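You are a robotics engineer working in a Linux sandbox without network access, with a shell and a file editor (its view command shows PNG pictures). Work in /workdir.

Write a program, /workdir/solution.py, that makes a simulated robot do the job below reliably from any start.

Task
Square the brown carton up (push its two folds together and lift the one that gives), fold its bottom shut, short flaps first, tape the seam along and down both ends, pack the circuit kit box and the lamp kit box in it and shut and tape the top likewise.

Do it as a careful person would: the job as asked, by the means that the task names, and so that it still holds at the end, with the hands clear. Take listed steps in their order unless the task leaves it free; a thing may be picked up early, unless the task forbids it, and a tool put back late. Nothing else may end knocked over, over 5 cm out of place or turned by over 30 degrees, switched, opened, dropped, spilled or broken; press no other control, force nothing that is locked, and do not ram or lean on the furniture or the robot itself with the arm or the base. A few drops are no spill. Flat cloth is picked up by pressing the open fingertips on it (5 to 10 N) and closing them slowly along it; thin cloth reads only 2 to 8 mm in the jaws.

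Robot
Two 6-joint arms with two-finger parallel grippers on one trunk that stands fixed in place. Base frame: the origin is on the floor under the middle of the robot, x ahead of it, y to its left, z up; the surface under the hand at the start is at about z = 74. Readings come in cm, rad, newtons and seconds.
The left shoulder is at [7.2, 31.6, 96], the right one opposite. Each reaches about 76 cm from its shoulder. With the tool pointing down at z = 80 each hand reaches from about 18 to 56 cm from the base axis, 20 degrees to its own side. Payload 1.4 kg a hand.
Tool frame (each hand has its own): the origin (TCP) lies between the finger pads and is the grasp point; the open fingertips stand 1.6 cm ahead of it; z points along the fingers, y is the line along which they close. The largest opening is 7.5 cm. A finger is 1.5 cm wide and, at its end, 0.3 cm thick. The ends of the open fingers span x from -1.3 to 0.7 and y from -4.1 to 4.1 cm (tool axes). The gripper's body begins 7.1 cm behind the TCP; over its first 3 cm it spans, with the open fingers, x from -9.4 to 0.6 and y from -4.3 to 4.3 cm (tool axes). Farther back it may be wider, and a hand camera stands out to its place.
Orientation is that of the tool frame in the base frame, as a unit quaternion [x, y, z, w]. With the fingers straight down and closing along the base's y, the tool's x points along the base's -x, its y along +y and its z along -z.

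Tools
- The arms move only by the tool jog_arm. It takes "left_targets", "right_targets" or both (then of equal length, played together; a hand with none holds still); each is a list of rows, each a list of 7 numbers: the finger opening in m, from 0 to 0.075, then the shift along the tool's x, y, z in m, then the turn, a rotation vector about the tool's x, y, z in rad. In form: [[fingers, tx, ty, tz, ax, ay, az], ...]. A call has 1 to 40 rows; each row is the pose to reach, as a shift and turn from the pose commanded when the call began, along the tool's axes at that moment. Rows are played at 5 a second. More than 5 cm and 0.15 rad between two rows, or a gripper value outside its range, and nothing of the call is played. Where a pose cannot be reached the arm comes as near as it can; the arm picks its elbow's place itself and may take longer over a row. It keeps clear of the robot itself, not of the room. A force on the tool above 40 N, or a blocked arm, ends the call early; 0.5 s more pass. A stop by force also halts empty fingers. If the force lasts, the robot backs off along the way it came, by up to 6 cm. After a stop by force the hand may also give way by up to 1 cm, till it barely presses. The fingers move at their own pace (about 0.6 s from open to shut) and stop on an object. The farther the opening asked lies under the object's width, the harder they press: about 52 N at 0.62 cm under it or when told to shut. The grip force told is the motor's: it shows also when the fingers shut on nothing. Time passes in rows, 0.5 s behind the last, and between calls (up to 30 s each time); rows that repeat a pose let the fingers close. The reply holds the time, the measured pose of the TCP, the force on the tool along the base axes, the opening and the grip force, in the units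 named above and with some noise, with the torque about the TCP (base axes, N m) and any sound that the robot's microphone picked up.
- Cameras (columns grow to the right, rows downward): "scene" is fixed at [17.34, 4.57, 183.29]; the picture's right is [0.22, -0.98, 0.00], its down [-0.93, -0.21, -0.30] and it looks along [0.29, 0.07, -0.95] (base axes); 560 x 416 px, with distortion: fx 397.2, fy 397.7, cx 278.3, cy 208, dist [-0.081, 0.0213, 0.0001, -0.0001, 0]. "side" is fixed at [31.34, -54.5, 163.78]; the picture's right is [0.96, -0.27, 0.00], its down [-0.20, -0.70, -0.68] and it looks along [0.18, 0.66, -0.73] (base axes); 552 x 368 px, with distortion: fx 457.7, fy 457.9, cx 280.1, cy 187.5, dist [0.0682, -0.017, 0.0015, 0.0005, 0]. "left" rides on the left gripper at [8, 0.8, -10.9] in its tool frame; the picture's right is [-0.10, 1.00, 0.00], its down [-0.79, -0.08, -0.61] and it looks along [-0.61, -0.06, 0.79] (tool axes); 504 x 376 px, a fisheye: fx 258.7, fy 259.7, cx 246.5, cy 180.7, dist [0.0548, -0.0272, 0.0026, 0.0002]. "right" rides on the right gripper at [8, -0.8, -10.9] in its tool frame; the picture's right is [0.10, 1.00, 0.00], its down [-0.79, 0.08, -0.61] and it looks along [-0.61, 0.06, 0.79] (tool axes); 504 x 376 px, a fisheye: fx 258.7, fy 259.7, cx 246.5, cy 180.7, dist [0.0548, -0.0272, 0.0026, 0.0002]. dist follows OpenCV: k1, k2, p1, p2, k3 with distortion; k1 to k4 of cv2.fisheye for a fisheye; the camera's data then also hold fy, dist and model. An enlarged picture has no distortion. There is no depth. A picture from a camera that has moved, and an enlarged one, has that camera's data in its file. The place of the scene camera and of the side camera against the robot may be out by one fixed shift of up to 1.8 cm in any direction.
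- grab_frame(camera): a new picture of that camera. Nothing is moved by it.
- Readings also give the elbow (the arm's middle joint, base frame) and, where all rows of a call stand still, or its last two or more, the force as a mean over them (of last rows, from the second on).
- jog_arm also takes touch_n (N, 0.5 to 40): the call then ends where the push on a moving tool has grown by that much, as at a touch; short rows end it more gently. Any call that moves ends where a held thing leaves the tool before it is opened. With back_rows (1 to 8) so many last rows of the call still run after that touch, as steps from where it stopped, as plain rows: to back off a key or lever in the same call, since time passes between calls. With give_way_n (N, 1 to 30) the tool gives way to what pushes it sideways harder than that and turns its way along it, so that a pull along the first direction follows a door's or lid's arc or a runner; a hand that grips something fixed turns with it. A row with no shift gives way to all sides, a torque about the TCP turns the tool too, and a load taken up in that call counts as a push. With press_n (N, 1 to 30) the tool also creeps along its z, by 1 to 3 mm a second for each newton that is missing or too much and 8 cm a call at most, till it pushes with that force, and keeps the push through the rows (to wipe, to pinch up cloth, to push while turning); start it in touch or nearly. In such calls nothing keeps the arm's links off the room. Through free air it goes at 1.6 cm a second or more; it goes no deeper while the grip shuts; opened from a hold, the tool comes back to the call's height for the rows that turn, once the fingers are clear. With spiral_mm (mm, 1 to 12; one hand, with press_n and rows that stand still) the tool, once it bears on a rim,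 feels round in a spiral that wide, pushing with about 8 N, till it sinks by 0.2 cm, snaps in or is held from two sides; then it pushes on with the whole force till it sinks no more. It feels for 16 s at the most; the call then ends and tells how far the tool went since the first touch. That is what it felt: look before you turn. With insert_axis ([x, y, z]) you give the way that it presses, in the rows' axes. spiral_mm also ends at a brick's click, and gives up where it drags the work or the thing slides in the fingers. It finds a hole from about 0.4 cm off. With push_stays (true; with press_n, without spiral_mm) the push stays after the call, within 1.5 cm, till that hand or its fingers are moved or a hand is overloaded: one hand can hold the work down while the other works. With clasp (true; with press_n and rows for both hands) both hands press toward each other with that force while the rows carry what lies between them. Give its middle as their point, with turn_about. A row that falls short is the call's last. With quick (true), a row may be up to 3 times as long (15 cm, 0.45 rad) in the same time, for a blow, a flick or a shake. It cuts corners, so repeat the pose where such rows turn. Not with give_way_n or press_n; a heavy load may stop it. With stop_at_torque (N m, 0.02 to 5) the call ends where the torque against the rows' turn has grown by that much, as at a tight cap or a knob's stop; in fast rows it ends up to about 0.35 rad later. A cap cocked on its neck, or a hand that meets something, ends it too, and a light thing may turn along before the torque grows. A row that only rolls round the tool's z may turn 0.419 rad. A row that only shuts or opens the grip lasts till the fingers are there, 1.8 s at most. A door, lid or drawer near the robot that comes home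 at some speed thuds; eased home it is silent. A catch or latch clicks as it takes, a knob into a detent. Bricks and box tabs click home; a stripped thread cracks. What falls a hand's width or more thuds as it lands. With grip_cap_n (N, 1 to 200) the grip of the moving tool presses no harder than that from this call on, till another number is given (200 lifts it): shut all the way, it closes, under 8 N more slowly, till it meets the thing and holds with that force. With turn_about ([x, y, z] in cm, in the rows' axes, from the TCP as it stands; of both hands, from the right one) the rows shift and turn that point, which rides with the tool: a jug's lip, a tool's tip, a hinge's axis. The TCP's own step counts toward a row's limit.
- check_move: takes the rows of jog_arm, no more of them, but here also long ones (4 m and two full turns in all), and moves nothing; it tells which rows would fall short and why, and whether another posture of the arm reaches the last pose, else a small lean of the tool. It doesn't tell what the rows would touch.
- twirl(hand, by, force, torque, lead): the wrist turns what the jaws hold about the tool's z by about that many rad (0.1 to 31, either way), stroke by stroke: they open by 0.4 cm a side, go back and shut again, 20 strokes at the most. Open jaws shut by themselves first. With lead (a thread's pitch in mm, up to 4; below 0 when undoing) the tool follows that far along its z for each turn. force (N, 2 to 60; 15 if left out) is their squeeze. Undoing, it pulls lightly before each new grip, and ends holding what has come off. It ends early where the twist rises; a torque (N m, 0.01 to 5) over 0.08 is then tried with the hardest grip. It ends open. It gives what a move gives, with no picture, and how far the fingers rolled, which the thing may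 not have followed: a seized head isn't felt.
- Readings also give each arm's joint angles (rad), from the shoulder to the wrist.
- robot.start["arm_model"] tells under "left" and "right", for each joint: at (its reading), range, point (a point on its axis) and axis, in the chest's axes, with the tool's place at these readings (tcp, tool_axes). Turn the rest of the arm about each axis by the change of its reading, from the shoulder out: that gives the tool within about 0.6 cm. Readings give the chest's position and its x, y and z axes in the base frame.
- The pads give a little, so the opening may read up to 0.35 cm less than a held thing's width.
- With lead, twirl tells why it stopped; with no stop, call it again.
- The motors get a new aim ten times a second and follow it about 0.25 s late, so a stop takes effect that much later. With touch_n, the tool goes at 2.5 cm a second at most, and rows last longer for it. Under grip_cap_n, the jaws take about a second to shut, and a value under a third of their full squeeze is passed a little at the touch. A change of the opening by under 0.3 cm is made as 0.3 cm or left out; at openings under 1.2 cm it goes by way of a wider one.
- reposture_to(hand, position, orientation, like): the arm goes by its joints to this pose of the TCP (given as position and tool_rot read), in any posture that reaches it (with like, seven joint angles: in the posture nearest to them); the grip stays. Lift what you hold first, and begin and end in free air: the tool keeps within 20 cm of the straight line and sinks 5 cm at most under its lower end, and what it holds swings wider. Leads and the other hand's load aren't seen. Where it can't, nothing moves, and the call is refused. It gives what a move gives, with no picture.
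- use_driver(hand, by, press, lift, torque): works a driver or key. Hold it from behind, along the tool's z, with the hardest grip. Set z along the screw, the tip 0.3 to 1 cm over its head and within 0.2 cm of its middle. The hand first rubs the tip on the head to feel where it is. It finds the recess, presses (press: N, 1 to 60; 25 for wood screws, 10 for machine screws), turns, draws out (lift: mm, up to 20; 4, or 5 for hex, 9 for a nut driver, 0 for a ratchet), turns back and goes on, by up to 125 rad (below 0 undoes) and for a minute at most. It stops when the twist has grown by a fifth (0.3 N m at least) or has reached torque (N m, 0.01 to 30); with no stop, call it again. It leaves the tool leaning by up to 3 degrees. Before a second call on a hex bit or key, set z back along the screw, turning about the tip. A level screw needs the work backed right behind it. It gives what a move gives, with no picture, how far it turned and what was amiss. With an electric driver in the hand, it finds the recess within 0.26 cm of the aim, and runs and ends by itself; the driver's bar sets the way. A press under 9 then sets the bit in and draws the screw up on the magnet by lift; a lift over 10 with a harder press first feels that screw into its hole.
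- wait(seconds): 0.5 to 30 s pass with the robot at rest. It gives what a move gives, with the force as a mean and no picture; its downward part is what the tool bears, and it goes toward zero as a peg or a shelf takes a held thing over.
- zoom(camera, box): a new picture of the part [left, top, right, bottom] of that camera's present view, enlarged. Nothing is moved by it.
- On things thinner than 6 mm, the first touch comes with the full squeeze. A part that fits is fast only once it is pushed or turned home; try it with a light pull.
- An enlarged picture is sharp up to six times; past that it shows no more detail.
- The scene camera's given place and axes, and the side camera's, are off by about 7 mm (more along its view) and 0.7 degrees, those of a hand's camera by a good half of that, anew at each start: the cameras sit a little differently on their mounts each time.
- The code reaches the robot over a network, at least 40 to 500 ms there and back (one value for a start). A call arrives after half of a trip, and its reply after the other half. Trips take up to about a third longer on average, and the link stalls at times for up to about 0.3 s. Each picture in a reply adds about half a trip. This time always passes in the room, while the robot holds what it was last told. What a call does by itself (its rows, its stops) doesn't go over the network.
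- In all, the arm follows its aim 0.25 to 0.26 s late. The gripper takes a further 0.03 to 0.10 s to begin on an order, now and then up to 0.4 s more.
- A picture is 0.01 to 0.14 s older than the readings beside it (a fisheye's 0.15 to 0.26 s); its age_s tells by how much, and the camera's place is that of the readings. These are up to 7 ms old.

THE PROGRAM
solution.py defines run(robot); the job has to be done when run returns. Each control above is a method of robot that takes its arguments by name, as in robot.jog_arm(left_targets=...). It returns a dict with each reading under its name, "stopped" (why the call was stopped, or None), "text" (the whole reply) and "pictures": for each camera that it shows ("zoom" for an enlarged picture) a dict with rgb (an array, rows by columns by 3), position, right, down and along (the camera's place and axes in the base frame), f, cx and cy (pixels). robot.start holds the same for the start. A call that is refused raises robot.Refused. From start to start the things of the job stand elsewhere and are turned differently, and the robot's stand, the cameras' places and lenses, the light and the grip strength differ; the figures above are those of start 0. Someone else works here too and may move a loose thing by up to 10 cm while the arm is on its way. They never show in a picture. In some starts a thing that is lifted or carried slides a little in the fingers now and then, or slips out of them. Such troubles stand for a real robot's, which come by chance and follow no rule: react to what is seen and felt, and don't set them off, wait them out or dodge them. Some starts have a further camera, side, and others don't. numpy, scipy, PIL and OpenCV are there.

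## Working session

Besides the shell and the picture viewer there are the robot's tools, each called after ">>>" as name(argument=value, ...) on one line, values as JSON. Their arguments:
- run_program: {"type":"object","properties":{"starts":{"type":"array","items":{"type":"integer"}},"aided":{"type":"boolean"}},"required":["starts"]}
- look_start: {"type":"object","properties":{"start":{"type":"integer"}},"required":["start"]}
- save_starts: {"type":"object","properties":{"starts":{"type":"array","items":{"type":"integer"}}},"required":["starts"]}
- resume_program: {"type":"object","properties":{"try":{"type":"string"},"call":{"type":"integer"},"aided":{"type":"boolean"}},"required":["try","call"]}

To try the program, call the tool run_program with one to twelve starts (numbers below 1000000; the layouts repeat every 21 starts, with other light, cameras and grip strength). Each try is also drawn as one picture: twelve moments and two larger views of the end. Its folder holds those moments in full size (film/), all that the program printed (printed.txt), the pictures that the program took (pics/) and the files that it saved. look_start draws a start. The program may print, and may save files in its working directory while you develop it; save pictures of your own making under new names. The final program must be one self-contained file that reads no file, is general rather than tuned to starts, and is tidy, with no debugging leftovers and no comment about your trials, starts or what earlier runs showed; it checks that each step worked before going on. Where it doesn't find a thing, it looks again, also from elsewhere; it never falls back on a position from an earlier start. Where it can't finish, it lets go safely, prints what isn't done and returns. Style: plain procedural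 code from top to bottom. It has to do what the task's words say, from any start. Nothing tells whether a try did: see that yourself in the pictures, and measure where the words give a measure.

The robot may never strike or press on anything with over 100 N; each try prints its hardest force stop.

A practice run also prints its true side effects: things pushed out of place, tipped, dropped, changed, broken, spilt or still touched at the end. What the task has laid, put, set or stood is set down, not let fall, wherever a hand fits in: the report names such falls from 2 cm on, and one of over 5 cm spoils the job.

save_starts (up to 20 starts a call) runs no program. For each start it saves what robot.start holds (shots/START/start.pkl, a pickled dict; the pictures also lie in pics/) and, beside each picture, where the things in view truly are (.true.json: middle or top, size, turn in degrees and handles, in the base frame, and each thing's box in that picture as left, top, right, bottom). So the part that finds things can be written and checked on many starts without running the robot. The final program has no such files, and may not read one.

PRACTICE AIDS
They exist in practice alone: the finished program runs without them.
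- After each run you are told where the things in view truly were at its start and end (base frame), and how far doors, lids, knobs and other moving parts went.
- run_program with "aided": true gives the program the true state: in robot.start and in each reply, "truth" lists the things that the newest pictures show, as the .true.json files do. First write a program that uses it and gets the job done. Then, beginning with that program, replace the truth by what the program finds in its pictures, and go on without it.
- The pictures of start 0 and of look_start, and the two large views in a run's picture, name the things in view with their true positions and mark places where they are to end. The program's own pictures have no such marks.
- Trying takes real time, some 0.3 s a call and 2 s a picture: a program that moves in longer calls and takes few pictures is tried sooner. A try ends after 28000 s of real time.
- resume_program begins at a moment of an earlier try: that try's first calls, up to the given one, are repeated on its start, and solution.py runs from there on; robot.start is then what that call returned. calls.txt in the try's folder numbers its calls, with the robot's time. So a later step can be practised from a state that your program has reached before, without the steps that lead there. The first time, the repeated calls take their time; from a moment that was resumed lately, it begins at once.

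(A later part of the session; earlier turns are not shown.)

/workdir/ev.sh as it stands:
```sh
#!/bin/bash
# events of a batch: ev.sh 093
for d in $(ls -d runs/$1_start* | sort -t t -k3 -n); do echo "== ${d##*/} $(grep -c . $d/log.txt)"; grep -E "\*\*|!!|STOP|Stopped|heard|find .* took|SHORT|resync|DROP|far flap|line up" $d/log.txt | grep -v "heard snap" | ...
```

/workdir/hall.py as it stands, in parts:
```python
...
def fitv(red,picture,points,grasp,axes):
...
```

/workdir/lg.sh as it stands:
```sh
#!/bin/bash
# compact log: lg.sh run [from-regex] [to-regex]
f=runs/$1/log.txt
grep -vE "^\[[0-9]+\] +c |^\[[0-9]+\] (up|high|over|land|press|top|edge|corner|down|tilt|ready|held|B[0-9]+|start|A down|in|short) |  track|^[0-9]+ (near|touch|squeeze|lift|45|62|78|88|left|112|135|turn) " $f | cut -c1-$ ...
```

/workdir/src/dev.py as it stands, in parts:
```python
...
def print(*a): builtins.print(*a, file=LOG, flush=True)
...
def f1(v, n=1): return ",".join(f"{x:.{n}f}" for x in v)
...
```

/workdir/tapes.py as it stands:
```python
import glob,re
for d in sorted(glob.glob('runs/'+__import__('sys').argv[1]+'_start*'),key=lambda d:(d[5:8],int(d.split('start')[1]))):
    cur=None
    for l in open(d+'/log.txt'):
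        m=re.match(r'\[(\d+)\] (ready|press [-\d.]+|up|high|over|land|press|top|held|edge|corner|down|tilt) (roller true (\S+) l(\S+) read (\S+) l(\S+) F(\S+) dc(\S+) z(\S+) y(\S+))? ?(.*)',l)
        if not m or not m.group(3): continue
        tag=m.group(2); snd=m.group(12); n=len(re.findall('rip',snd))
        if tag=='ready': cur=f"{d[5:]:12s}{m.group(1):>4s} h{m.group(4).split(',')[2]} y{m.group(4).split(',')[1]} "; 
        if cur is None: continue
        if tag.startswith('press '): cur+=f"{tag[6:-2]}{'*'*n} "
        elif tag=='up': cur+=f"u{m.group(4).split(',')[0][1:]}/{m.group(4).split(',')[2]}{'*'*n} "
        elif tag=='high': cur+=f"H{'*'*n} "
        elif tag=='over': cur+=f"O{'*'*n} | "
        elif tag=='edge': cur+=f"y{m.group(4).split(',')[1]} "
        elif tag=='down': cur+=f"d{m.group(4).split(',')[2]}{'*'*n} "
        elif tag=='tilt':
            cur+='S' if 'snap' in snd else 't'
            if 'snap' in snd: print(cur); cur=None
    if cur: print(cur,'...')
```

```bash
cd /workdir && cat > /tmp/t.py <<'E'
src=open('/workdir/hall.py').read().split('out=[]')[0]; exec(src)
out=pickle.load(open('/workdir/hall.pkl','rb')); print(len(out))
for d,n,g,pts,red,p,atp,ang in out:
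    if np.linalg.norm(atp)<1.5 and abs(ang)<4.5: continue
    pitch=np.degrees(np.arcsin(-g[2,2]))
    res=[fitv(red,p,pts,g,a) for a in ([4,5],[2,0,1],[4,5,1],[2,5,1],[4,5,1,3],[2,5,1,3])]
    print(d[5:],n,f'p{pitch:.0f} true {f1(atp)} ang {ang:.0f} | piv {np.degrees(res[0][0][4]):.0f} {res[0][1]:.2f} | sl {f1(res[1][0][:3])} {res[1][1]:.2f} | piv1 {np.degrees(res[2][0][4]):.0f} {res[2][1]:.2f} | z {res[3][0][2]:.1f} {res[3][1]:.2f} | piv13 {np.degrees(res[4][0][4]):.0f} {res[4][1]:.2f} | z3 {res[5][0][2]:.1f} {res[5][1]:.2f}',flush=True)
E
python3 /tmp/t.py; grep -h "tape gun slid in hand" runs/09[3-9]_start*/log.txt runs/1*_start*/log.txt | awk '{split($8,a,","); n=sqrt(a[1]^2+a[2]^2+a[3]^2); if(n>1.9) print}' | head -30
```

```text
99
094_start1 367 p51 true 0.3,0.1,0.4 ang 9 | piv 10 0.02 | sl 0.2,-0.2,1.6 0.03 | piv1 10 0.02 | z 1.6 0.05 | piv13 10 0.02 | z3 1.6 0.05
095_start1 366 p51 true 0.3,0.1,0.5 ang 9 | piv 10 0.01 | sl 0.1,-0.3,1.5 0.03 | piv1 10 0.01 | z 1.5 0.04 | piv13 10 0.01 | z3 1.5 0.04
096_start16 166 p57 true -0.6,0.1,-0.9 ang 16 | piv 8 0.08 | sl 0.1,0.1,1.1 0.11 | piv1 8 0.08 | z 1.1 0.11 | piv13 8 0.08 | z3 1.1 0.11
096_start16 184 p57 true -0.5,0.1,0.5 ang 5 | piv 4 0.05 | sl -0.3,0.2,0.7 0.04 | piv1 5 0.05 | z 0.7 0.06 | piv13 5 0.05 | z3 0.7 0.06
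096_start16 221 p57 true -0.5,-0.4,1.0 ang 5 | piv 5 0.04 | sl -0.1,-0.0,0.9 0.04 | piv1 5 0.04 | z 0.9 0.05 | piv13 5 0.04 | z3 0.8 0.05
098_start37 428 p45 true -1.7,-0.9,-0.1 ang 4 | piv -8 0.33 | sl -1.1,0.1,0.0 0.04 | piv1 -8 0.32 | z -1.1 0.31 | piv13 -9 0.33 | z3 -1.1 0.31
107_start53 257 p57 true -1.4,0.4,-0.6 ang -2 | piv -5 0.02 | sl 0.2,0.0,-0.7 0.02 | piv1 -5 0.02 | z -0.7 0.02 | piv13 -5 0.02 | z3 -0.7 0.02
110_start67 358 p75 true -0.4,-0.3,-2.8 ang 6 | piv -23 0.15 | sl 1.5,-0.1,-2.4 0.06 | piv1 -24 0.15 | z -2.4 0.10 | piv13 -20 0.16 | z3 -2.4 0.10
110_start67 402 p75 true -0.4,-0.2,-2.5 ang -0 | piv -32 0.15 | sl 1.2,-0.2,-3.4 0.11 | piv1 -22 0.20 | z -2.5 0.16 | piv13 -29 0.17 | z3 -3.4 0.14
[164] ** tape gun slid in hand 2.0,0.1,2.2 tilt 17
[169] ** tape gun slid in hand -24.6,-7.1,27.1 tilt 0
[428] ** tape gun slid in hand 1.5,-1.4,-0.8 tilt 97
[429] ** tape gun slid in hand -1.4,1.3,0.4 tilt 91
[356] ** tape gun slid in hand 1.5,0.0,2.9 tilt 6
[427] ** tape gun slid in hand -1.5,-0.1,-2.5 tilt 33
[215] ** tape gun slid in hand 4.6,-0.2,4.9 tilt 0
```

```bash
cd /workdir && W=150 N=60 ./ev.sh 110 | cut -c1-170 | tail -90; cat src/steps.py
```

```text
== 110_start65 282
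[286] ** lamp kit box moved 1.4,0.1,0.0 tilt 0
== 110_start66 2
Stopped: the circuit kit box is not to be seen. Not done: find the things, square the carton up, stand it bottom up, fold the bottom shut, tape the bo
== 110_start67 330
[59] ** circuit kit box moved 1.8,-4.7,0.0 tilt 0
[259] find circuit kit box took 3 calls 38.8,29.9,-229.5 -> 40.6,25.5,-230.2
[300] ** lamp kit box moved 1.0,0.1,0.0 tilt 0
[356] ** tape gun slid in hand 1.5,0.0,2.9 tilt 6
[427] ** tape gun slid in hand -1.5,-0.1,-2.5 tilt 33
[427] STOP stopped in row 29 (right hand): the force on the tool passed its limit at 40 N (the readings are from after the stop); the commanded pose i
resync right 0.0,0.0,0.0
[431] STOP stopped in row 9 (right hand): the force on the tool passed its limit at 44 N (the readings are from after the stop); the commanded pose is
resync right 0.0,0.0,0.0
resync right -0.0,-0.0,0.1
[434] STOP stopped in row 13 (right hand): the force on the tool passed its limit at 46 N (the readings are from after the stop); the commanded pose i
resync right 0.0,0.0,0.0
[436] STOP stopped in row 9 (right hand): the force on the tool passed its limit at 50 N (the readings are from after the stop); the commanded pose is
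resync right 0.0,0.0,0.0
resync right 0.0,-0.1,0.1
[439] STOP stopped in row 13 (right hand): the force on the tool passed its limit at 47 N (the readings are from after the stop); the commanded pose i
resync right 0.0,0.0,0.0
[441] STOP stopped in row 9 (right hand): the force on the tool passed its limit at 47 N (the readings are from after the stop); the commanded pose is
resync right 0.0,0.0,0.0
resync right 0.0,-0.0,0.1
[446] ** tape gun moved -9.2,1.3,-4.8 tilt 90
[451] find carton took 3 calls 45.6,-18.7,-183.0 -> 62.4,-27.9,-258.9
line up 62.4,-27.8,-259.0 margin -47 -206
Stopped: the tape gun is not to be seen. Not done: tape the top.
== 110_start68 300
[166] find tape gun took 6 calls 67.1,-33.1,36.2 -> 67.1,-33.2,35.9
[319] ** lamp kit box moved 1.2,0.3,0.0 tilt 0
[373] find tape gun took 6 calls 67.7,-33.5,35.9 -> 67.7,-33.5,35.9
== 110_start69 302
== 110_start70 292
== 110_start71 484
[59] ** lamp kit box moved -7.6,-4.4,0.0 tilt 0
[63] find lamp kit box took 3 calls 50.9,45.1,-23.3 -> 43.2,40.9,-24.2
line up 41.3,-2.6,-165.2 margin 2 12
[287] ** tape gun slid in hand 0.5,-1.3,0.2 tilt 98
[331] ** tape gun slid in hand -0.5,1.3,-0.1 tilt 0
line up 41.9,-3.9,-166.2 margin 1 12
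[469] ** tape gun slid in hand 0.6,-1.1,0.3 tilt 99
[594] ** lamp kit box moved 1.3,0.1,0.0 tilt 0
== 110_start73 299
[309] ** circuit kit box moved 1.2,0.2,0.0 tilt 0
== 110_start74 296
[66] find circuit kit box took 15 calls 38.7,38.3,-74.2 -> 38.8,38.3,-73.7
[100] ** circuit kit box moved 4.5,7.1,-0.1 tilt 0
[104] find circuit kit box took 3 calls 32.8,41.4,49.4 -> 37.3,48.5,49.2
[343] ** circuit kit box moved 1.0,0.3,0.0 tilt 0
== 110_start75 316
[67] find lamp kit box took 15 calls 40.0,42.2,-58.7 -> 40.0,42.2,-58.7
[72] ** lamp kit box moved 7.2,0.9,0.0 tilt 0
[88] find lamp kit box took 3 calls 37.4,41.5,-57.1 -> 44.4,42.8,-63.1
[215] ** tape gun slid in hand 4.6,-0.2,4.9 tilt 0
[215] STOP stopped in row 5 (right hand): the held thing left the tool; the commanded pose is now the measured one
resync right 0.0,0.0,0.0
DROPPED 216 42.1,-31.1,83.6
[375] ** lamp kit box moved 1.0,0.2,0.0 tilt 0
== 110_start76 289


# ---------------------------------------------------------------- the job

def unmoved():
    """Look whether the carton and the things round it are still where they were."""
    before, aims = PLACE["carton"], [arm["aim"] for arm in ARM.values()]
    strayed = take_stock()
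    find("carton")
    parked = any(arm["aim"] is not aim for arm, aim in zip(ARM.values(), aims))
    return not strayed and not parked and (np.abs(PLACE["carton"] - before) < [1, 1, 4]).all()


def square_up():
    flat, angle, heights = SHAPES["carton"], 0, itertools.cycle((0.9, 0.7, 1.1))
    tries = dict.fromkeys(KITS, 0)
    for _ in range(16):
        if angle:
            C = placed(*PLACE["carton"], 7.65) @ inv(LYING)
            take_hold(C, angle)
        else:
            park(*HANDS)
            SHAPES["carton"] = flat
            take_stock()
            find("carton")
            place = squaring_place(tries)
            if not make_room(place, tries) or not unmoved():
                continue
            if np.abs(place - PLACE["carton"]).max() > 1 and not drag(place):
                continue
            C = find("carton")
            travel(left=backstop(C, -21, 3)[:2], right=cage(C, 20, 4, 10)[:2])
            if not unmoved():
                continue
            C = placed(*PLACE["carton"]) @ SLID
            if not open_up(C, next(heights)):
                continue
        lean_over(C, angle, 4)
        PLACE["carton"], SHAPES["carton"] = place_of(C @ LYING), tube(90)
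        park(*HANDS)
        angle = wall_angle()
        if angle > 85:
            return
        if not angle:
            PLACE["carton"] = place_of(C)
    raise Stuck("the carton did not open")


def fold_shut(farthest):
    take_stock()
    see_flaps(0, (0, 0))
    fold_short(farthest)
    pinch_corner(deck())
    expect(0.12 < ARM["right"]["gap"] < 0.8 or DRY, "the short flaps did not fold")
    take_stock(())
    swing_round(taping_place()[0] + [0.4, 0.4, -1.5])
    see_flaps(70, (27, 0))
    for _ in range(3):
        if fold_first():
            fold_second()
            if min(see_flaps(70, (46, 46))) > 25:
                return
        else:
            press_far_flap(farthest)
            see_flaps(70, (27, 0))
    raise Stuck("the long flaps did not fold")


def tape_shut():
    on_far_wall = False
    for _ in range(4):
        take_stock()
        line_up()
        try:
            take_gun()
            hold_shut()
            on_far_wall |= tape()
            put_back("right", STATE["home"])
        except Dropped:
            after_drop("right")
            move(left=raised("left", ARM["left"]["aim"], max(0, TABLE + STATE["top"] + 9 - ARM["left"]["aim"][2, 3])), step=1.5, fresh=True)
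        if well_taped() and on_far_wall:
            return
    raise Stuck("the tape does not run all along the seam and down both ends")


def fill():
    take_stock()
    turn_over()
    see_flaps(0, (0, 0))
    park("left")
    take_stock()
    pack()
    slide(folding_place()[0])


def stand_clear():
    """Set down whatever is held, let go of the carton and take the hands away."""
    for hand in ("right", "left", "right"):
        arm = ARM[hand]
        with contextlib.suppress(Stuck, STATE["robot"].Refused):
            if arm.get("held"):
                move(**{hand: raised(hand, arm["aim"], 10)}, step=1, fresh=True)
                put_back(hand)
            elif arm["grip"] < 2:
                move(**{hand: (arm["aim"], 2)}, hold=2)
            park(hand)


def run(robot):
    steps = [("find the things", calibrate), ("square the carton up", square_up), ("stand it bottom up", stand_up),
             ("fold the bottom shut", lambda: fold_shut(135)), ("tape the bottom", tape_shut), ("pack the kit boxes", fill),
             ("fold the top shut", lambda: fold_shut(118)), ("tape the top", tape_shut)]
    begin(robot)
    steps = steps[S.get("step", 0):] #D
    try:
        while steps:
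            S["step"] = 8 - len(steps); print(f"==== [{S['n']}] {steps[0][0]}") #D
            steps[0][1]()
            steps.pop(0)
    except Exception as trouble:
        print(f"Stopped: {trouble}. Not done: {', '.join(name for name, _ in steps)}.")
        import traceback; print(traceback.format_exc()) if not isinstance(trouble, Stuck) else None #D
        builtins.print(f"Stopped: {trouble}. Not done: {', '.join(name for name, _ in steps)}.") #D
        stand_clear()
```

```bash
cd /workdir && W=150 ./lg.sh 110_start71 | sed -n '/tape the bottom/,/pack the kit/p' | grep -v "handle\|track" | head -60; python3 tapes.py 110
```

```text
==== [162] tape the bottom
gun pitch 66 margin 9.4
  confirm tape gun 0.17,0.18,0.46 0.22,0.34,1.32
[171] gripped R 49.1,-21.9,76.8 e-0.0,-0.0,-0.1/0 F3,0,3 g2.2 
[184]  L 36.1,-3.4,92.2 e-0.1,0.4,-1.2/2 F1,-2,23 g4.8 
[214]  L 42.6,0.4,91.9 e-0.5,0.1,-1.0/2 F-2,3,19 g0.0 
[229] heard snap
flaps 41.3,-2.6,-165.2,90.0,90.0 0.09,0.10,0.66,10.00,10.00 0.95
  tape r 0.23,0.23,0.22,0.22,0.22,0.21,0.21,0.22,0.22,0.22,0.21 b 0.58,0.58,0.58,0.56,0.55,0.55,0.52,0.51,0.51,0.49,0.48
  tape r -0.00,-0.00,0.00,0.01,-0.01 b -0.00,0.01,-0.02,0.00,0.01
  tape r -0.01,-0.01,-0.01,0.01,-0.02 b -0.01,-0.00,-0.01,-0.00,-0.00
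[248] strayed tape gun 294
tape at 40.8,-4.7,-168.0,66.0 margin 9.0
line up 41.3,-2.6,-165.2 margin 2 12
flaps 40.8,-4.6,-169.5,90.0,90.0 0.11,0.10,0.81,10.00,10.00 0.93
gun pitch 57 margin 10.3
  locate ['orange', 'red'] 0.13,0.11,0.38 0.6
  confirm tape gun 0.18,0.10,0.29 0.23,0.05,1.03
[268] gripped R 50.3,-21.8,77.0 e0.1,0.0,0.1/1 F0,-0,4 g2.2 
[281]  L 36.1,-4.8,92.2 e-0.3,0.3,-1.2/2 F1,2,23 g4.8 
[287] ** tape gun slid in hand 0.5,-1.3,0.2 tilt 98
[311]  L 42.7,-1.0,91.8 e-0.6,0.1,-1.1/2 F-0,1,20 g0.0 
[323] heard snap
[331] ** tape gun slid in hand -0.5,1.3,-0.1 tilt 0
flaps 41.3,-4.4,-168.4,90.0,90.0 0.10,0.11,0.79,10.00,10.00 0.94
  tape r 0.23,0.23,0.22,0.22,0.22,0.22,0.22,0.21,0.22,0.21,0.21 b 0.59,0.58,0.57,0.56,0.55,0.53,0.54,0.53,0.50,0.49,0.49
  tape r -0.00,0.00,0.21,0.21,0.22 b -0.00,-0.01,0.53,0.57,0.56
  tape r -0.01,-0.00,0.17,0.21,0.22 b -0.02,-0.03,0.42,0.55,0.58
[343] strayed tape gun 306
gun pitch 72 margin 9.0
  locate ['orange', 'red'] 0.11,0.12,0.37 0.52
  confirm tape gun 0.18,0.13,0.35 0.16,0.08,0.98
[351] gripped R 49.7,-21.9,76.9 e0.1,-0.1,-0.0/1 F-7,-0,2 g2.2 
[365]  L 36.7,-4.6,92.2 e-0.3,0.4,-1.2/2 F0,-2,25 g4.8 
[395]  L 43.3,-0.7,91.8 e-0.5,0.2,-1.1/2 F-2,1,20 g0.0 
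[410] heard snap
flaps 41.9,-3.9,-166.2,51.6,48.2 0.09,0.12,0.77,7.38,8.99 0.95
  tape r 0.22,0.23,0.23,0.22,0.22,0.22,0.22,0.22,0.22,0.21,0.22 b 0.58,0.59,0.58,0.58,0.55,0.54,0.52,0.53,0.52,0.49,0.49
  tape r -0.01,0.00,0.21,0.22,0.21 b -0.01,-0.01,0.53,0.55,0.51
  tape r -0.01,-0.01,0.18,0.21,0.20 b -0.02,-0.00,0.44,0.48,0.51
[429] strayed tape gun 322
tape at 40.8,-8.3,-172.0,54.0 margin 8.2
line up 41.9,-3.9,-166.2 margin 1 12
flaps 40.6,-8.2,-172.5,44.8,48.1 0.13,0.09,0.85,9.34,9.19 0.97
gun pitch 60 margin 10.7
  locate ['orange', 'red'] 0.11,0.13,0.41 0.48
  confirm tape gun None None
  bare [0.0, 0.0, 0.0, 0.0]
[450] gripped R 50.4,-21.7,76.9 e0.2,0.0,-0.0/1 F2,1,4 g2.2 
[463]  L 35.9,-8.2,92.2 e-0.2,0.3,-1.2/1 F1,-1,24 g4.8 
[469] ** tape gun slid in hand 0.6,-1.1,0.3 tilt 99
[493]  L 42.8,-3.5,91.7 e-0.5,0.3,-1.2/2 F-2,1,21 g0.0 
[505] heard snap
flaps 41.2,-7.1,-171.9,46.5,48.2 0.11,0.11,0.79,8.11,8.92 1.0
  tape r 0.22,0.23,0.22,0.23,0.22,0.22,0.22,0.22,0.22,0.22,0.22 b 0.58,0.57,0.56,0.55,0.54,0.54,0.54,0.53,0.55,0.51,0.49
  tape r 0.23,0.22,0.21,0.21,0.21 b 0.70,0.65,0.63,0.60,0.59
==== [521] pack the kit boxes
110_start65  154 h-3.9 y0.8 4 7* u12.6/-2.7* u12.7/-1.4* u9.2/1.2* H O | y0.4 -4 -7* d-3.4 d-5.0* tS
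110_start65  354 h-3.6 y-0.1 4 7* u12.6/-2.7 u12.7/-1.4* u9.5/0.9* H O | y0.2 -4 -7* d-3.3* d-4.7* tS
110_start67  168 h-3.7 y-0.3 4 7 9* u12.4/-2.3 u12.5/-1.0* u7.4/1.2* H O | y-0.3 -4 -7* d-3.4 d-5.1* tS
110_start67  369 h-2.8 y-4.7 4 7 9 11 13 u12.4/-1.8 u12.4/-0.8 u4.6/1.0 H O | y-2.4 -4 -7 -9 -11 -13 d-4.0 d-5.6 tttt ...
110_start68  185 h-4.3 y-0.1 4 7 9 11 13* u12.6/-3.1* u12.6/-2.1 u12.6/-1.0* H* O | y-0.4 -4 -7* d-3.9 d-5.7* tS
110_start68  392 h-3.7 y-0.1 4 7* u12.7/-2.1** u12.7/-1.6* u11.7/0.5* H O | y-0.0 -4 -7* d-4.0 d-5.4* S
110_start69  183 h-4.1 y-0.9 4 7* u12.5/-2.7* u12.7/-1.7* u11.6/0.7* H O | y-0.7 -4 -7* d-3.6 d-4.7* tS
110_start69  401 h-4.1 y-0.7 4 7* u12.5/-2.7 u12.5/-1.6* u9.0/1.0* H O | y-1.0 -4 -7* d-3.5* d-5.0* tS
110_start70  157 h-4.2 y0.3 4 7 9* u12.6/-2.9 u12.6/-1.5* u8.9/1.2* H O | y-1.1 -4 -7* d-3.6 d-5.2* tS
110_start70  375 h-4.1 y0.1 4* u12.5/-3.5* u12.4/-2.3* u12.5/-1.1 H* O | y-0.3 -4 -7* d-3.7 d-5.1* tS
110_start71  184 h-4.2 y-0.6 4 7* u12.7/-2.8* u12.7/-1.6* u11.6/0.7* H O | y-1.4 -4 -7 -9 -11 -13 d-3.9 d-5.6 tS
110_start71  281 h-3.9 y-0.5 4 7* u12.6/-2.7* u12.6/-1.4* u10.7/1.2* H O | y-1.3 -4 -7* d-3.6 d-5.3 tS
110_start71  365 h-4.0 y-1.2 4 7* u12.5/-3.2* u12.6/-1.2* u12.7/-0.5 H* O | y-1.7 -4 -7 -9 -11 -13 d-4.0 d-5.1 tS
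110_start71  463 h-4.1 y-0.9 4 7* u12.6/-2.7* u12.5/-1.6* u11.1/1.2* H O | y-1.2 -4 -7* d-3.5 d-5.4* tS
110_start71  663 h-3.9 y-0.8 4 7* u12.5/-2.9 u12.4/-1.7* u11.5/0.5* H O | y-1.1 -4 -7* d-3.9 d-5.3* tS
110_start73  160 h-3.8 y0.0 4 7 9 11* u12.6/-2.5 u12.4/-1.3* u9.6/1.3* H O | y-0.1 -4 -7* d-3.1 d-4.5* tS
110_start73  378 h-3.4 y-0.2 4 7* u12.6/-2.4 u12.5/-1.4* u8.9/0.9* H O | y0.1 -4 -7* d-3.5* d-4.5* tS
110_start74  209 h-4.0 y-0.2 4 7 9 11* u12.7/-3.0 u12.5/-1.7* u9.9/1.2* H O | y-0.0 -4 -7* d-3.3 d-4.7* tS
110_start74  412 h-3.8 y-0.0 4 7* u12.5/-2.8 u12.7/-1.6* u11.6/0.4* H O | y0.7 -4 -7* d-3.4* d-4.5* tS
110_start75  244 h-3.8 y0.1 4 7* u12.7/-2.4 u12.6/-1.3* u7.9/1.3* H O | y0.3 -4 -7* d-3.6 d-5.2* tS
110_start75  443 h-3.9 y-0.1 4 7* u12.5/-3.0 u12.5/-1.8* u11.6/0.3* H O | y-0.0 -4 -7* d-3.8 d-5.2* tS
110_start76  155 h-4.1 y-0.4 4 7 9 11* u12.5/-2.9* u12.5/-1.9* u12.7/-0.7 H* O | y-1.0 -4 -7* d-3.4 d-5.1* tS
110_start76  357 h-4.2 y-1.2 4 7 9* u12.5/-3.2 u12.6/-1.8* u11.3/0.5* H O | y-0.7 -4 -7* d-3.7 d-5.3* tS
```

```bash
cd /workdir && grep -n "roller true" runs/110_start71/log.txt | sed -n 1,52p | cut -c1-135; cat tapes.py
```

```text
91:[184] ready roller true -13.5,-0.6,-4.2 l17 read -13.4,-0.0,-4.2 l17 F-6,2,-2 dc-0.2,0.4 z86.6 y-166 
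93:[185] press 4.0 roller true -12.5,-0.5,-4.5 l17 read -12.3,-0.1,-4.4 l16 F-15,2,-3 dc-0.2,0.4 z86.6 y-166 
94:[186] press 7.0 roller true -12.6,-0.4,-4.3 l18 read -12.0,-0.1,-4.2 l16 F-4,-1,-8 dc-0.2,0.4 z86.6 y-166 rip
95:[187] up roller true -12.7,-0.7,-2.8 l19 read -11.7,-0.4,-2.6 l17 F-18,3,-4 dc-0.2,0.4 z86.6 y-166 rip
96:[188] up roller true -12.7,-0.8,-1.6 l21 read -11.7,-0.4,-1.5 l19 F-16,2,-3 dc-0.2,0.4 z86.6 y-166 rip
97:[189] up roller true -11.6,-2.0,0.7 l23 read -10.7,-1.4,0.7 l21 F-12,2,-0 dc-0.2,0.4 z86.6 y-166 rip
100:[192] high roller true -12.2,-1.4,3.6 l26 read -11.9,-0.5,3.6 l25 F6,-1,-9 dc-0.2,0.4 z86.6 y-166 
103:[195] over roller true -10.0,-0.7,2.3 l28 read -9.5,0.1,2.3 l27 F-10,2,-2 dc-0.2,0.4 z86.6 y-166 
104:[196] land roller true -10.0,-0.8,1.2 l30 read -9.6,0.4,0.9 l28 F-4,1,7 dc-0.2,0.4 z86.6 y-166 
105:[197] press roller true -9.4,-0.8,1.2 l31 read -9.0,0.3,0.9 l30 F-7,1,5 dc-0.2,0.4 z86.6 y-166 
108:[202] top roller true -3.3,-1.0,1.2 l38 read -2.8,-0.1,0.9 l36 F-4,2,4 dc-0.2,0.4 z86.6 y-166 rip, rip, rip
111:[205] top roller true 1.5,-0.9,1.2 l43 read 2.1,0.0,0.8 l42 F-4,1,4 dc-0.2,0.3 z86.6 y-166 rip, rip
114:[208] top roller true 6.4,-0.8,1.3 l47 read 7.0,0.1,0.8 l45 F-3,0,5 dc-0.1,0.3 z86.6 y-166 rip, rip
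119:[214] held roller true 6.3,-1.3,1.3 l47 read 6.9,-0.0,0.8 l45 F2,-0,4 dc-0.1,0.5 z86.6 y-166 
121:[215] edge roller true 9.8,-1.4,1.1 l48 read 10.2,0.1,0.9 l47 F-3,1,3 dc-0.1,0.5 z86.6 y-166 rip
124:[218] corner roller true 13.7,-1.7,0.6 l48 read 14.0,-0.4,0.6 l47 F-2,2,-2 dc-0.2,0.6 z86.6 y-166 rip
125:[220] corner roller true 12.8,-1.8,-2.4 l51 read 12.9,0.0,-2.4 l50 F2,0,0 dc-0.2,0.6 z86.6 y-166 
126:[221] press -4.0 roller true 12.6,-1.4,-2.9 l50 read 12.4,0.3,-2.9 l50 F3,1,0 dc-0.2,0.6 z86.6 y-166 
127:[222] press -7.0 roller true 12.6,-1.4,-3.1 l50 read 12.3,0.3,-2.9 l50 F9,-0,-8 dc-0.2,0.6 z86.6 y-166 
128:[223] press -9.0 roller true 12.5,-1.4,-3.0 l50 read 12.0,0.4,-2.8 l50 F9,-1,-9 dc-0.4,0.6 z86.6 y-166 
129:[224] press -11.0 roller true 12.5,-1.8,-2.6 l51 read 11.4,0.2,-2.2 l52 F11,-2,-8 dc-0.8,0.6 z86.6 y-165 
130:[225] press -13.0 roller true 12.6,-1.8,-2.5 l50 read 11.0,0.2,-2.1 l52 F11,-2,-7 dc-1.2,0.5 z86.6 y-165 
131:[226] down roller true 12.5,-2.0,-3.9 l50 read 10.7,0.0,-3.6 l51 F8,1,1 dc-1.5,0.5 z86.6 y-165 
132:[227] down roller true 12.5,-2.0,-5.6 l48 read 10.8,0.1,-5.3 l49 F10,0,-3 dc-1.5,0.5 z86.6 y-165 
133:[228] tilt roller true 12.5,-2.6,-5.6 l44 read 10.9,-0.6,-5.2 l45 F9,-1,-8 dc-1.5,0.5 z86.6 y-165 
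135:[229] tilt roller true 12.6,-2.4,-5.1 l39 read 11.0,-0.4,-4.8 l40 F10,-2,-6 dc-1.5,0.5 z86.6 y-164 snap
157:[281] ready roller true -13.7,-0.5,-3.9 l18 read -13.6,0.0,-4.1 l17 F12,-1,-8 dc-0.2,0.5 z86.6 y-168 
159:[282] press 4.0 roller true -12.6,-0.4,-4.5 l17 read -12.3,-0.1,-4.5 l16 F-14,1,-2 dc-0.2,0.5 z86.6 y-168 
160:[283] press 7.0 roller true -12.5,-0.3,-4.1 l18 read -12.0,-0.1,-4.1 l16 F-16,0,-4 dc-0.2,0.5 z86.6 y-168 rip
161:[284] up roller true -12.6,-0.5,-2.7 l19 read -11.8,-0.3,-2.8 l17 F-11,-0,-6 dc-0.2,0.5 z86.6 y-168 rip
162:[285] up roller true -12.6,-0.7,-1.4 l22 read -11.7,-0.4,-1.6 l19 F-17,1,-3 dc-0.2,0.5 z86.6 y-168 rip
163:[286] up roller true -10.7,-2.5,1.2 l22 read -9.9,-2.2,1.0 l20 F-3,-1,-0 dc-0.2,0.5 z86.6 y-168 rip
167:[289] high roller true -11.3,-1.5,3.3 l24 read -11.2,-0.6,3.2 l23 F2,-1,-7 dc-0.3,0.4 z86.6 y-168 
170:[292] over roller true -10.0,-0.4,2.8 l28 read -9.9,-0.0,2.7 l27 F-9,2,-2 dc-0.2,0.4 z86.6 y-168 
171:[293] land roller true -10.0,-0.2,1.2 l30 read -9.6,0.5,0.7 l28 F-4,1,7 dc-0.2,0.4 z86.6 y-168 
172:[294] press roller true -9.4,-0.2,1.2 l31 read -9.1,0.5,0.8 l30 F-7,1,4 dc-0.2,0.4 z86.6 y-168 
175:[299] top roller true -3.4,-0.7,1.2 l38 read -2.9,0.1,0.8 l36 F-4,1,4 dc-0.3,0.4 z86.6 y-168 rip, rip, rip
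178:[302] top roller true 2.1,-1.1,1.2 l43 read 2.5,-0.2,0.7 l41 F-1,1,4 dc-0.3,0.4 z86.6 y-168 rip, rip
181:[305] top roller true 6.7,-1.0,1.2 l46 read 6.9,-0.1,0.7 l45 F-4,1,4 dc-0.2,0.4 z86.6 y-168 rip, rip
186:[311] held roller true 6.4,-1.5,1.3 l47 read 6.9,-0.4,0.7 l45 F-0,1,4 dc-0.2,0.5 z86.6 y-168 
188:[312] edge roller true 10.2,-1.3,1.2 l48 read 10.5,-0.2,0.6 l46 F-1,1,3 dc-0.2,0.5 z86.6 y-168 
191:[315] corner roller true 13.4,-1.9,1.5 l50 read 13.4,-0.6,1.2 l49 F0,-0,-2 dc-0.2,0.5 z86.6 y-168 
192:[317] corner roller true 13.0,-1.1,-2.4 l51 read 13.0,0.1,-2.7 l49 F1,-0,-1 dc-0.2,0.5 z86.6 y-168 
193:[318] press -4.0 roller true 12.4,-0.9,-2.8 l51 read 12.3,0.5,-2.8 l50 F4,3,-0 dc-0.2,0.5 z86.6 y-168 
194:[319] press -7.0 roller true 12.4,-1.3,-2.8 l51 read 12.0,0.3,-2.7 l50 F7,-0,-5 dc-0.2,0.5 z86.6 y-168 snap, rip
195:[320] down roller true 12.3,-1.5,-3.6 l51 read 11.7,0.2,-3.6 l51 F8,-0,1 dc-0.4,0.6 z86.6 y-168 
196:[321] down roller true 12.5,-1.7,-5.3 l49 read 11.7,0.1,-5.1 l49 F7,2,0 dc-0.5,0.6 z86.6 y-168 
197:[322] tilt roller true 12.5,-2.0,-4.9 l45 read 11.3,-0.5,-4.7 l46 F8,-2,-10 dc-0.9,0.6 z86.6 y-168 
199:[323] tilt roller true 12.6,-2.2,-4.8 l40 read 11.1,-0.5,-4.6 l41 F11,-2,-7 dc-1.2,0.6 z86.6 y-167 snap
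218:[365] ready roller true -13.9,-1.2,-4.0 l18 read -13.7,0.0,-3.9 l17 F-10,2,-3 dc-0.2,0.4 z86.6 y-167 
220:[366] press 4.0 roller true -12.6,-1.1,-3.8 l18 read -12.4,-0.1,-3.7 l17 F6,-3,-5 dc-0.2,0.4 z86.6 y-167 
221:[367] press 7.0 roller true -12.7,-1.0,-4.3 l18 read -12.0,-0.2,-4.2 l16 F-14,3,-2 dc-0.2,0.4 z86.6 y-167 rip
import glob,re
for d in sorted(glob.glob('runs/'+__import__('sys').argv[1]+'_start*'),key=lambda d:(d[5:8],int(d.split('start')[1]))):
    cur=None
    for l in open(d+'/log.txt'):
        m=re.match(r'\[(\d+)\] (ready|press [-\d.]+|up|high|over|land|press|top|held|edge|corner|down|tilt) (roller true (\S+) l(\S+) read (\S+) l(\S+) F(\S+) dc(\S+) z(\S+) y(\S+))? ?(.*)',l)
        if not m or not m.group(3): continue
        tag=m.group(2); snd=m.group(12); n=len(re.findall('rip',snd))
        if tag=='ready': cur=f"{d[5:]:12s}{m.group(1):>4s} h{m.group(4).split(',')[2]} y{m.group(4).split(',')[1]} "; 
        if cur is None: continue
        if tag.startswith('press '): cur+=f"{tag[6:-2]}{'*'*n} "
        elif tag=='up': cur+=f"u{m.group(4).split(',')[0][1:]}/{m.group(4).split(',')[2]}{'*'*n} "
        elif tag=='high': cur+=f"H{'*'*n} "
        elif tag=='over': cur+=f"O{'*'*n} | "
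        elif tag=='edge': cur+=f"y{m.group(4).split(',')[1]} "
        elif tag=='down': cur+=f"d{m.group(4).split(',')[2]}{'*'*n} "
        elif tag=='tilt':
            cur+='S' if 'snap' in snd else 't'
            if 'snap' in snd: print(cur); cur=None
    if cur: print(cur,'...')
```

```bash
cd /workdir && cat > tapes2.py <<'E'
import glob,re,sys
import numpy as np
rows=[]
for d in sorted(sum([glob.glob('runs/'+a+'_start*') for a in sys.argv[1:]],[])):
    cur=None
    for l in open(d+'/log.txt'):
        if l.startswith('gun pitch'): pitch=int(l.split()[2])
        if l.startswith('===='): step=l.split()[-1]
        m=re.match(r'\[(\d+)\] (ready|press [-\d.]+|up|high|over|land|press|top|held|edge|corner|down|tilt) roller true (\S+) l(\S+) read (\S+) l(\S+) F(\S+) dc(\S+) z(\S+) y(\S+) ?(.*)',l)
        if m:
            tag=m.group(2); t=np.array(m.group(3).split(','),float); r=np.array(m.group(5).split(','),float); dc=np.array(m.group(8).split(','),float); snd=m.group(11)
            if tag=='ready': cur=dict(d=d[5:],n=m.group(1),step=step,pitch=pitch,far=t[1],ys=[],snd='',near=None,tape=[],dc=dc[1]); rows.append(cur)
            if cur is None: continue
            if tag=='top': cur['mid']=t[1]
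            if tag in('held','edge','corner') or tag.startswith('press -') or tag=='down':
                cur['ys'].append(t[1]); cur['snd']+={'held':'h','edge':'e','corner':'c','down':'d'}.get(tag,'p')+'*'*snd.count('rip')+'!'*snd.count('snap')
                if tag.startswith('press -') and cur['near'] is None: cur['near']=t[1]; cur['rd']=r[1]
        if l.startswith('  tape r') and cur is not None:
            v=np.array(l.split()[2].split(','),float); cur['tape'].append(''.join('#' if x>0.045 else '.' for x in v))
rows=[r for r in rows if r['near'] is not None]
for r in sorted(rows,key=lambda r:np.mean(r['ys'][1:5])):
    ok=any(t=='#####' for t in r['tape'][1:])
    if not ok or abs(np.mean(r['ys'][1:5]))>0.95: print(r['d'],r['n'],r['step'],r['pitch'],f"far {r['far']:.1f} dc {r['dc']:.1f}",' '.join(f'{y:.1f}' for y in r['ys'][:6]),r['snd'],*r['tape'][:2])
for st in ('bottom','top'):
    R=[r for r in rows if r['step']==st and abs(r['far'])<3]
    print(st,len(R),*(f"{k} {np.mean(v):.2f}±{np.std(v):.2f}" for k,v in dict(far=[r['far'] for r in R],mid=[r['mid'] for r in R],edge=[r['ys'][1] for r in R],corner=[r['ys'][2] for r in R],near=[r['near'] for r in R],dc=[r['dc'] for r in R]).items()))
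E
python3 tapes2.py 098 103 106 107 109 110
```

```text
109_start53 170 bottom 57 far -0.9 dc 0.4 -0.8 -1.0 -1.2 -4.2 -4.1 -3.1 he*ccpppppdd*
110_start67 369 top 75 far -4.7 dc 0.2 -2.1 -2.4 -2.7 -2.4 -2.3 -2.4 heccpppppdd ...........
107_start53 206 bottom 57 far -0.7 dc 0.4 -1.0 -0.9 -1.1 -4.0 -3.3 -3.1 he*cc*pppppdd ########### .....
107_start60 562 top 39 far -2.3 dc 0.2 -1.9 -2.1 -2.5 -2.0 -1.9 -2.0 heccpppppdd ##.........
107_start60 474 top 42 far -1.2 dc 0.2 -1.9 -1.7 -2.2 -2.1 -2.1 -1.9 heccpppppdd ##.........
110_start71 365 bottom 72 far -1.2 dc 0.4 -1.8 -1.7 -2.1 -2.1 -1.9 -1.9 heccpppppdd ########### ..###
103_start46 160 bottom 66 far -1.6 dc 0.2 -1.7 -1.7 -2.3 -1.6 -1.4 -1.5 heccpppppdd #.....###..
107_start60 657 top 39 far -1.9 dc 0.2 -1.4 -1.6 -2.0 -1.5 -1.7 -1.5 he*ccpppppdd ###....###.
110_start71 184 bottom 66 far -0.6 dc 0.4 -1.3 -1.4 -1.7 -1.8 -1.4 -1.4 he*c*cpppppdd ########### .....
109_start57 159 bottom 60 far -0.0 dc 0.3 -1.3 -1.5 -1.7 -1.3 -1.3 -1.4 he*ccpp*dd ########### #####
110_start71 663 top 54 far -0.8 dc 0.5 -0.9 -1.1 -1.5 -1.6 -1.5 -1.4 he*ccpp*dd* ########### #####
109_start57 373 top 54 far -0.8 dc 0.3 -0.7 -1.0 -1.8 -1.6 -1.1 -1.1 he**ccpp*dd* ########### #####
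110_start71 281 bottom 57 far -0.5 dc 0.5 -1.5 -1.3 -1.9 -1.1 -0.9 -1.3 heccpp*!dd ########### ..###
103_start50 169 bottom 54 far -0.8 dc 0.4 -1.5 -1.2 -1.9 -1.2 -0.8 -1.0 he*ccpp*dd* ########### #####
110_start71 463 bottom 60 far -0.9 dc 0.5 -1.6 -1.2 -1.8 -0.9 -1.0 -0.8 he*ccpp*dd* ########### #####
106_start45 419 top 60 far -0.8 dc 0.3 -0.7 -0.9 -1.3 -1.0 -1.1 -0.7 he*ccp*d*d*! ########### #####
110_start70 157 bottom 57 far 0.3 dc 0.3 -1.3 -1.1 -1.3 -0.8 -0.9 -0.9 he*ccpp*dd* ########### #####
103_start43 481 top 54 far -1.3 dc 0.6 -1.0 -0.9 -1.1 -1.0 -1.0 -1.2 he*ccp*d*d ########### #####
106_start43 193 bottom 66 far -1.3 dc 0.5 -0.8 -1.2 -1.8 -0.5 -0.5 -0.8 he*ccpp*dd* ########### #####
098_start21 449 top 51 far -0.3 dc 0.3 -0.8 -1.0 -1.1 -0.8 -0.9 -0.9 he**ccpp*dd* ########### #####
098_start29 389 top 45 far -0.7 dc 0.3 -0.3 -0.8 -0.9 -1.0 -1.1 -1.1 he**ccpp*dd* ########### #####
103_start43 368 top 54 far -1.4 dc 0.5 -0.7 -0.8 -0.9 -1.1 -1.0 -1.0 he**ccpppppdd! ########### .....
098_start32 413 top 51 far -0.8 dc 0.4 -5.3 -1.6 -0.1 -0.4 -0.4 -0.4 he*ccpppppdd ########### .....
109_start72 168 bottom 57 far 0.3 dc 0.3 -0.0 -0.2 -0.5 -0.9 -0.7 -0.5 he*c*cp*!dd ########### .....
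107_start56 428 top 69 far -1.4 dc 0.1 0.0 -0.6 -0.6 -0.3 -0.4 -0.4 he**ccpppppdd ########### .....
109_start61 169 bottom 57 far -0.1 dc 0.2 -0.3 -0.3 -0.4 0.1 -0.1 -0.1 he*c*cp*!d*d ########### ..###
bottom 53 far -0.28±0.52 mid -0.16±0.50 edge -0.51±0.56 corner -0.83±0.62 near -0.40±0.90 dc 0.27±0.13
top 47 far -0.50±0.59 mid -0.18±0.59 edge -0.40±0.63 corner -0.74±0.65 near -0.43±0.67 dc 0.27±0.12
```

```bash
cd /workdir && cat > /tmp/t.py <<'E'
import glob,re,sys
import numpy as np
rows=[]
for d in sorted(sum([glob.glob('runs/'+a+'_start*') for a in '098 103 106 107 109 110'.split()],[])):
    cur=None; L=open(d+'/log.txt').read().split('\n')
    for i,l in enumerate(L):
        if l.startswith('gun pitch'): pitch=int(l.split()[2]); hz=None
        if 'gripped R' in l and L[i+1].startswith('  handle'): hz=np.array(L[i+1].split()[1].split(','),float); gz=float(l.split()[3].split(',')[2])
        m=re.match(r'\[(\d+)\] (ready|top|edge|corner|press -4.0) roller true (\S+) l(\S+) read (\S+) l(\S+) F(\S+) dc(\S+)',l)
        if m and hz is not None:
            t,r,dc=(np.array(m.group(k).split(','),float) for k in (3,5,8))
            if m.group(2)=='ready': cur=dict(d=d,pitch=pitch,hz=hz,gz=gz); rows.append(cur)
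            cur.setdefault(m.group(2),(t[1],r[1],dc[1]))
rows=[r for r in rows if 'press -4.0' in r and abs(r['ready'][0])<2 and r['pitch']>44]
for k in ('ready','top','edge','corner','press -4.0'):
    a=np.array([r[k] for r in rows]); e=a[:,0]-a[:,1]
    X=np.array([[1,r['hz'][2],(r['pitch']-57)/10] for r in rows]); c=np.linalg.lstsq(X,e,rcond=None)[0]
    print(k,len(rows),'true %.2f±%.2f read %.2f±%.2f diff %.2f±%.2f'%(a[:,0].mean(),a[:,0].std(),a[:,1].mean(),a[:,1].std(),e.mean(),e.std()),'coef',c.round(2),'res %.2f'%(e-X@c).std())
print(np.mean([r['hz'] for r in rows],0),np.std([r['hz'] for r in rows],0))
# same start: correlation between bottom and top
by={}
for r in rows: by.setdefault(r['d'],[]).append(r['edge'][0]-r['edge'][1])
p=np.array([(v[0],v[-1]) for v in by.values() if len(v)>1]); print(np.corrcoef(p.T)[0,1])
E
python3 /tmp/t.py
```

```text
ready 90 true -0.35±0.52 read 0.01±0.15 diff -0.36±0.52 coef [-0.08  0.78  0.08] res 0.48
top 90 true -0.36±0.49 read -0.01±0.14 diff -0.35±0.51 coef [-0.08  0.82  0.17] res 0.47
edge 90 true -0.44±0.56 read 0.04±0.21 diff -0.48±0.54 coef [-0.14  0.9   0.03] res 0.48
corner 90 true -0.76±0.61 read -0.52±0.34 diff -0.24±0.59 coef [0.11 0.96 0.07] res 0.54
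press -4.0 90 true -0.38±0.79 read 0.09±0.39 diff -0.47±0.61 coef [-0.14  0.89  0.07] res 0.57
[ 0.14333333  0.27555556 -0.38111111  0.          0.          0.        ] [0.17       0.16007714 0.28240808 0.         0.         0.        ]
0.5334922747331128
```

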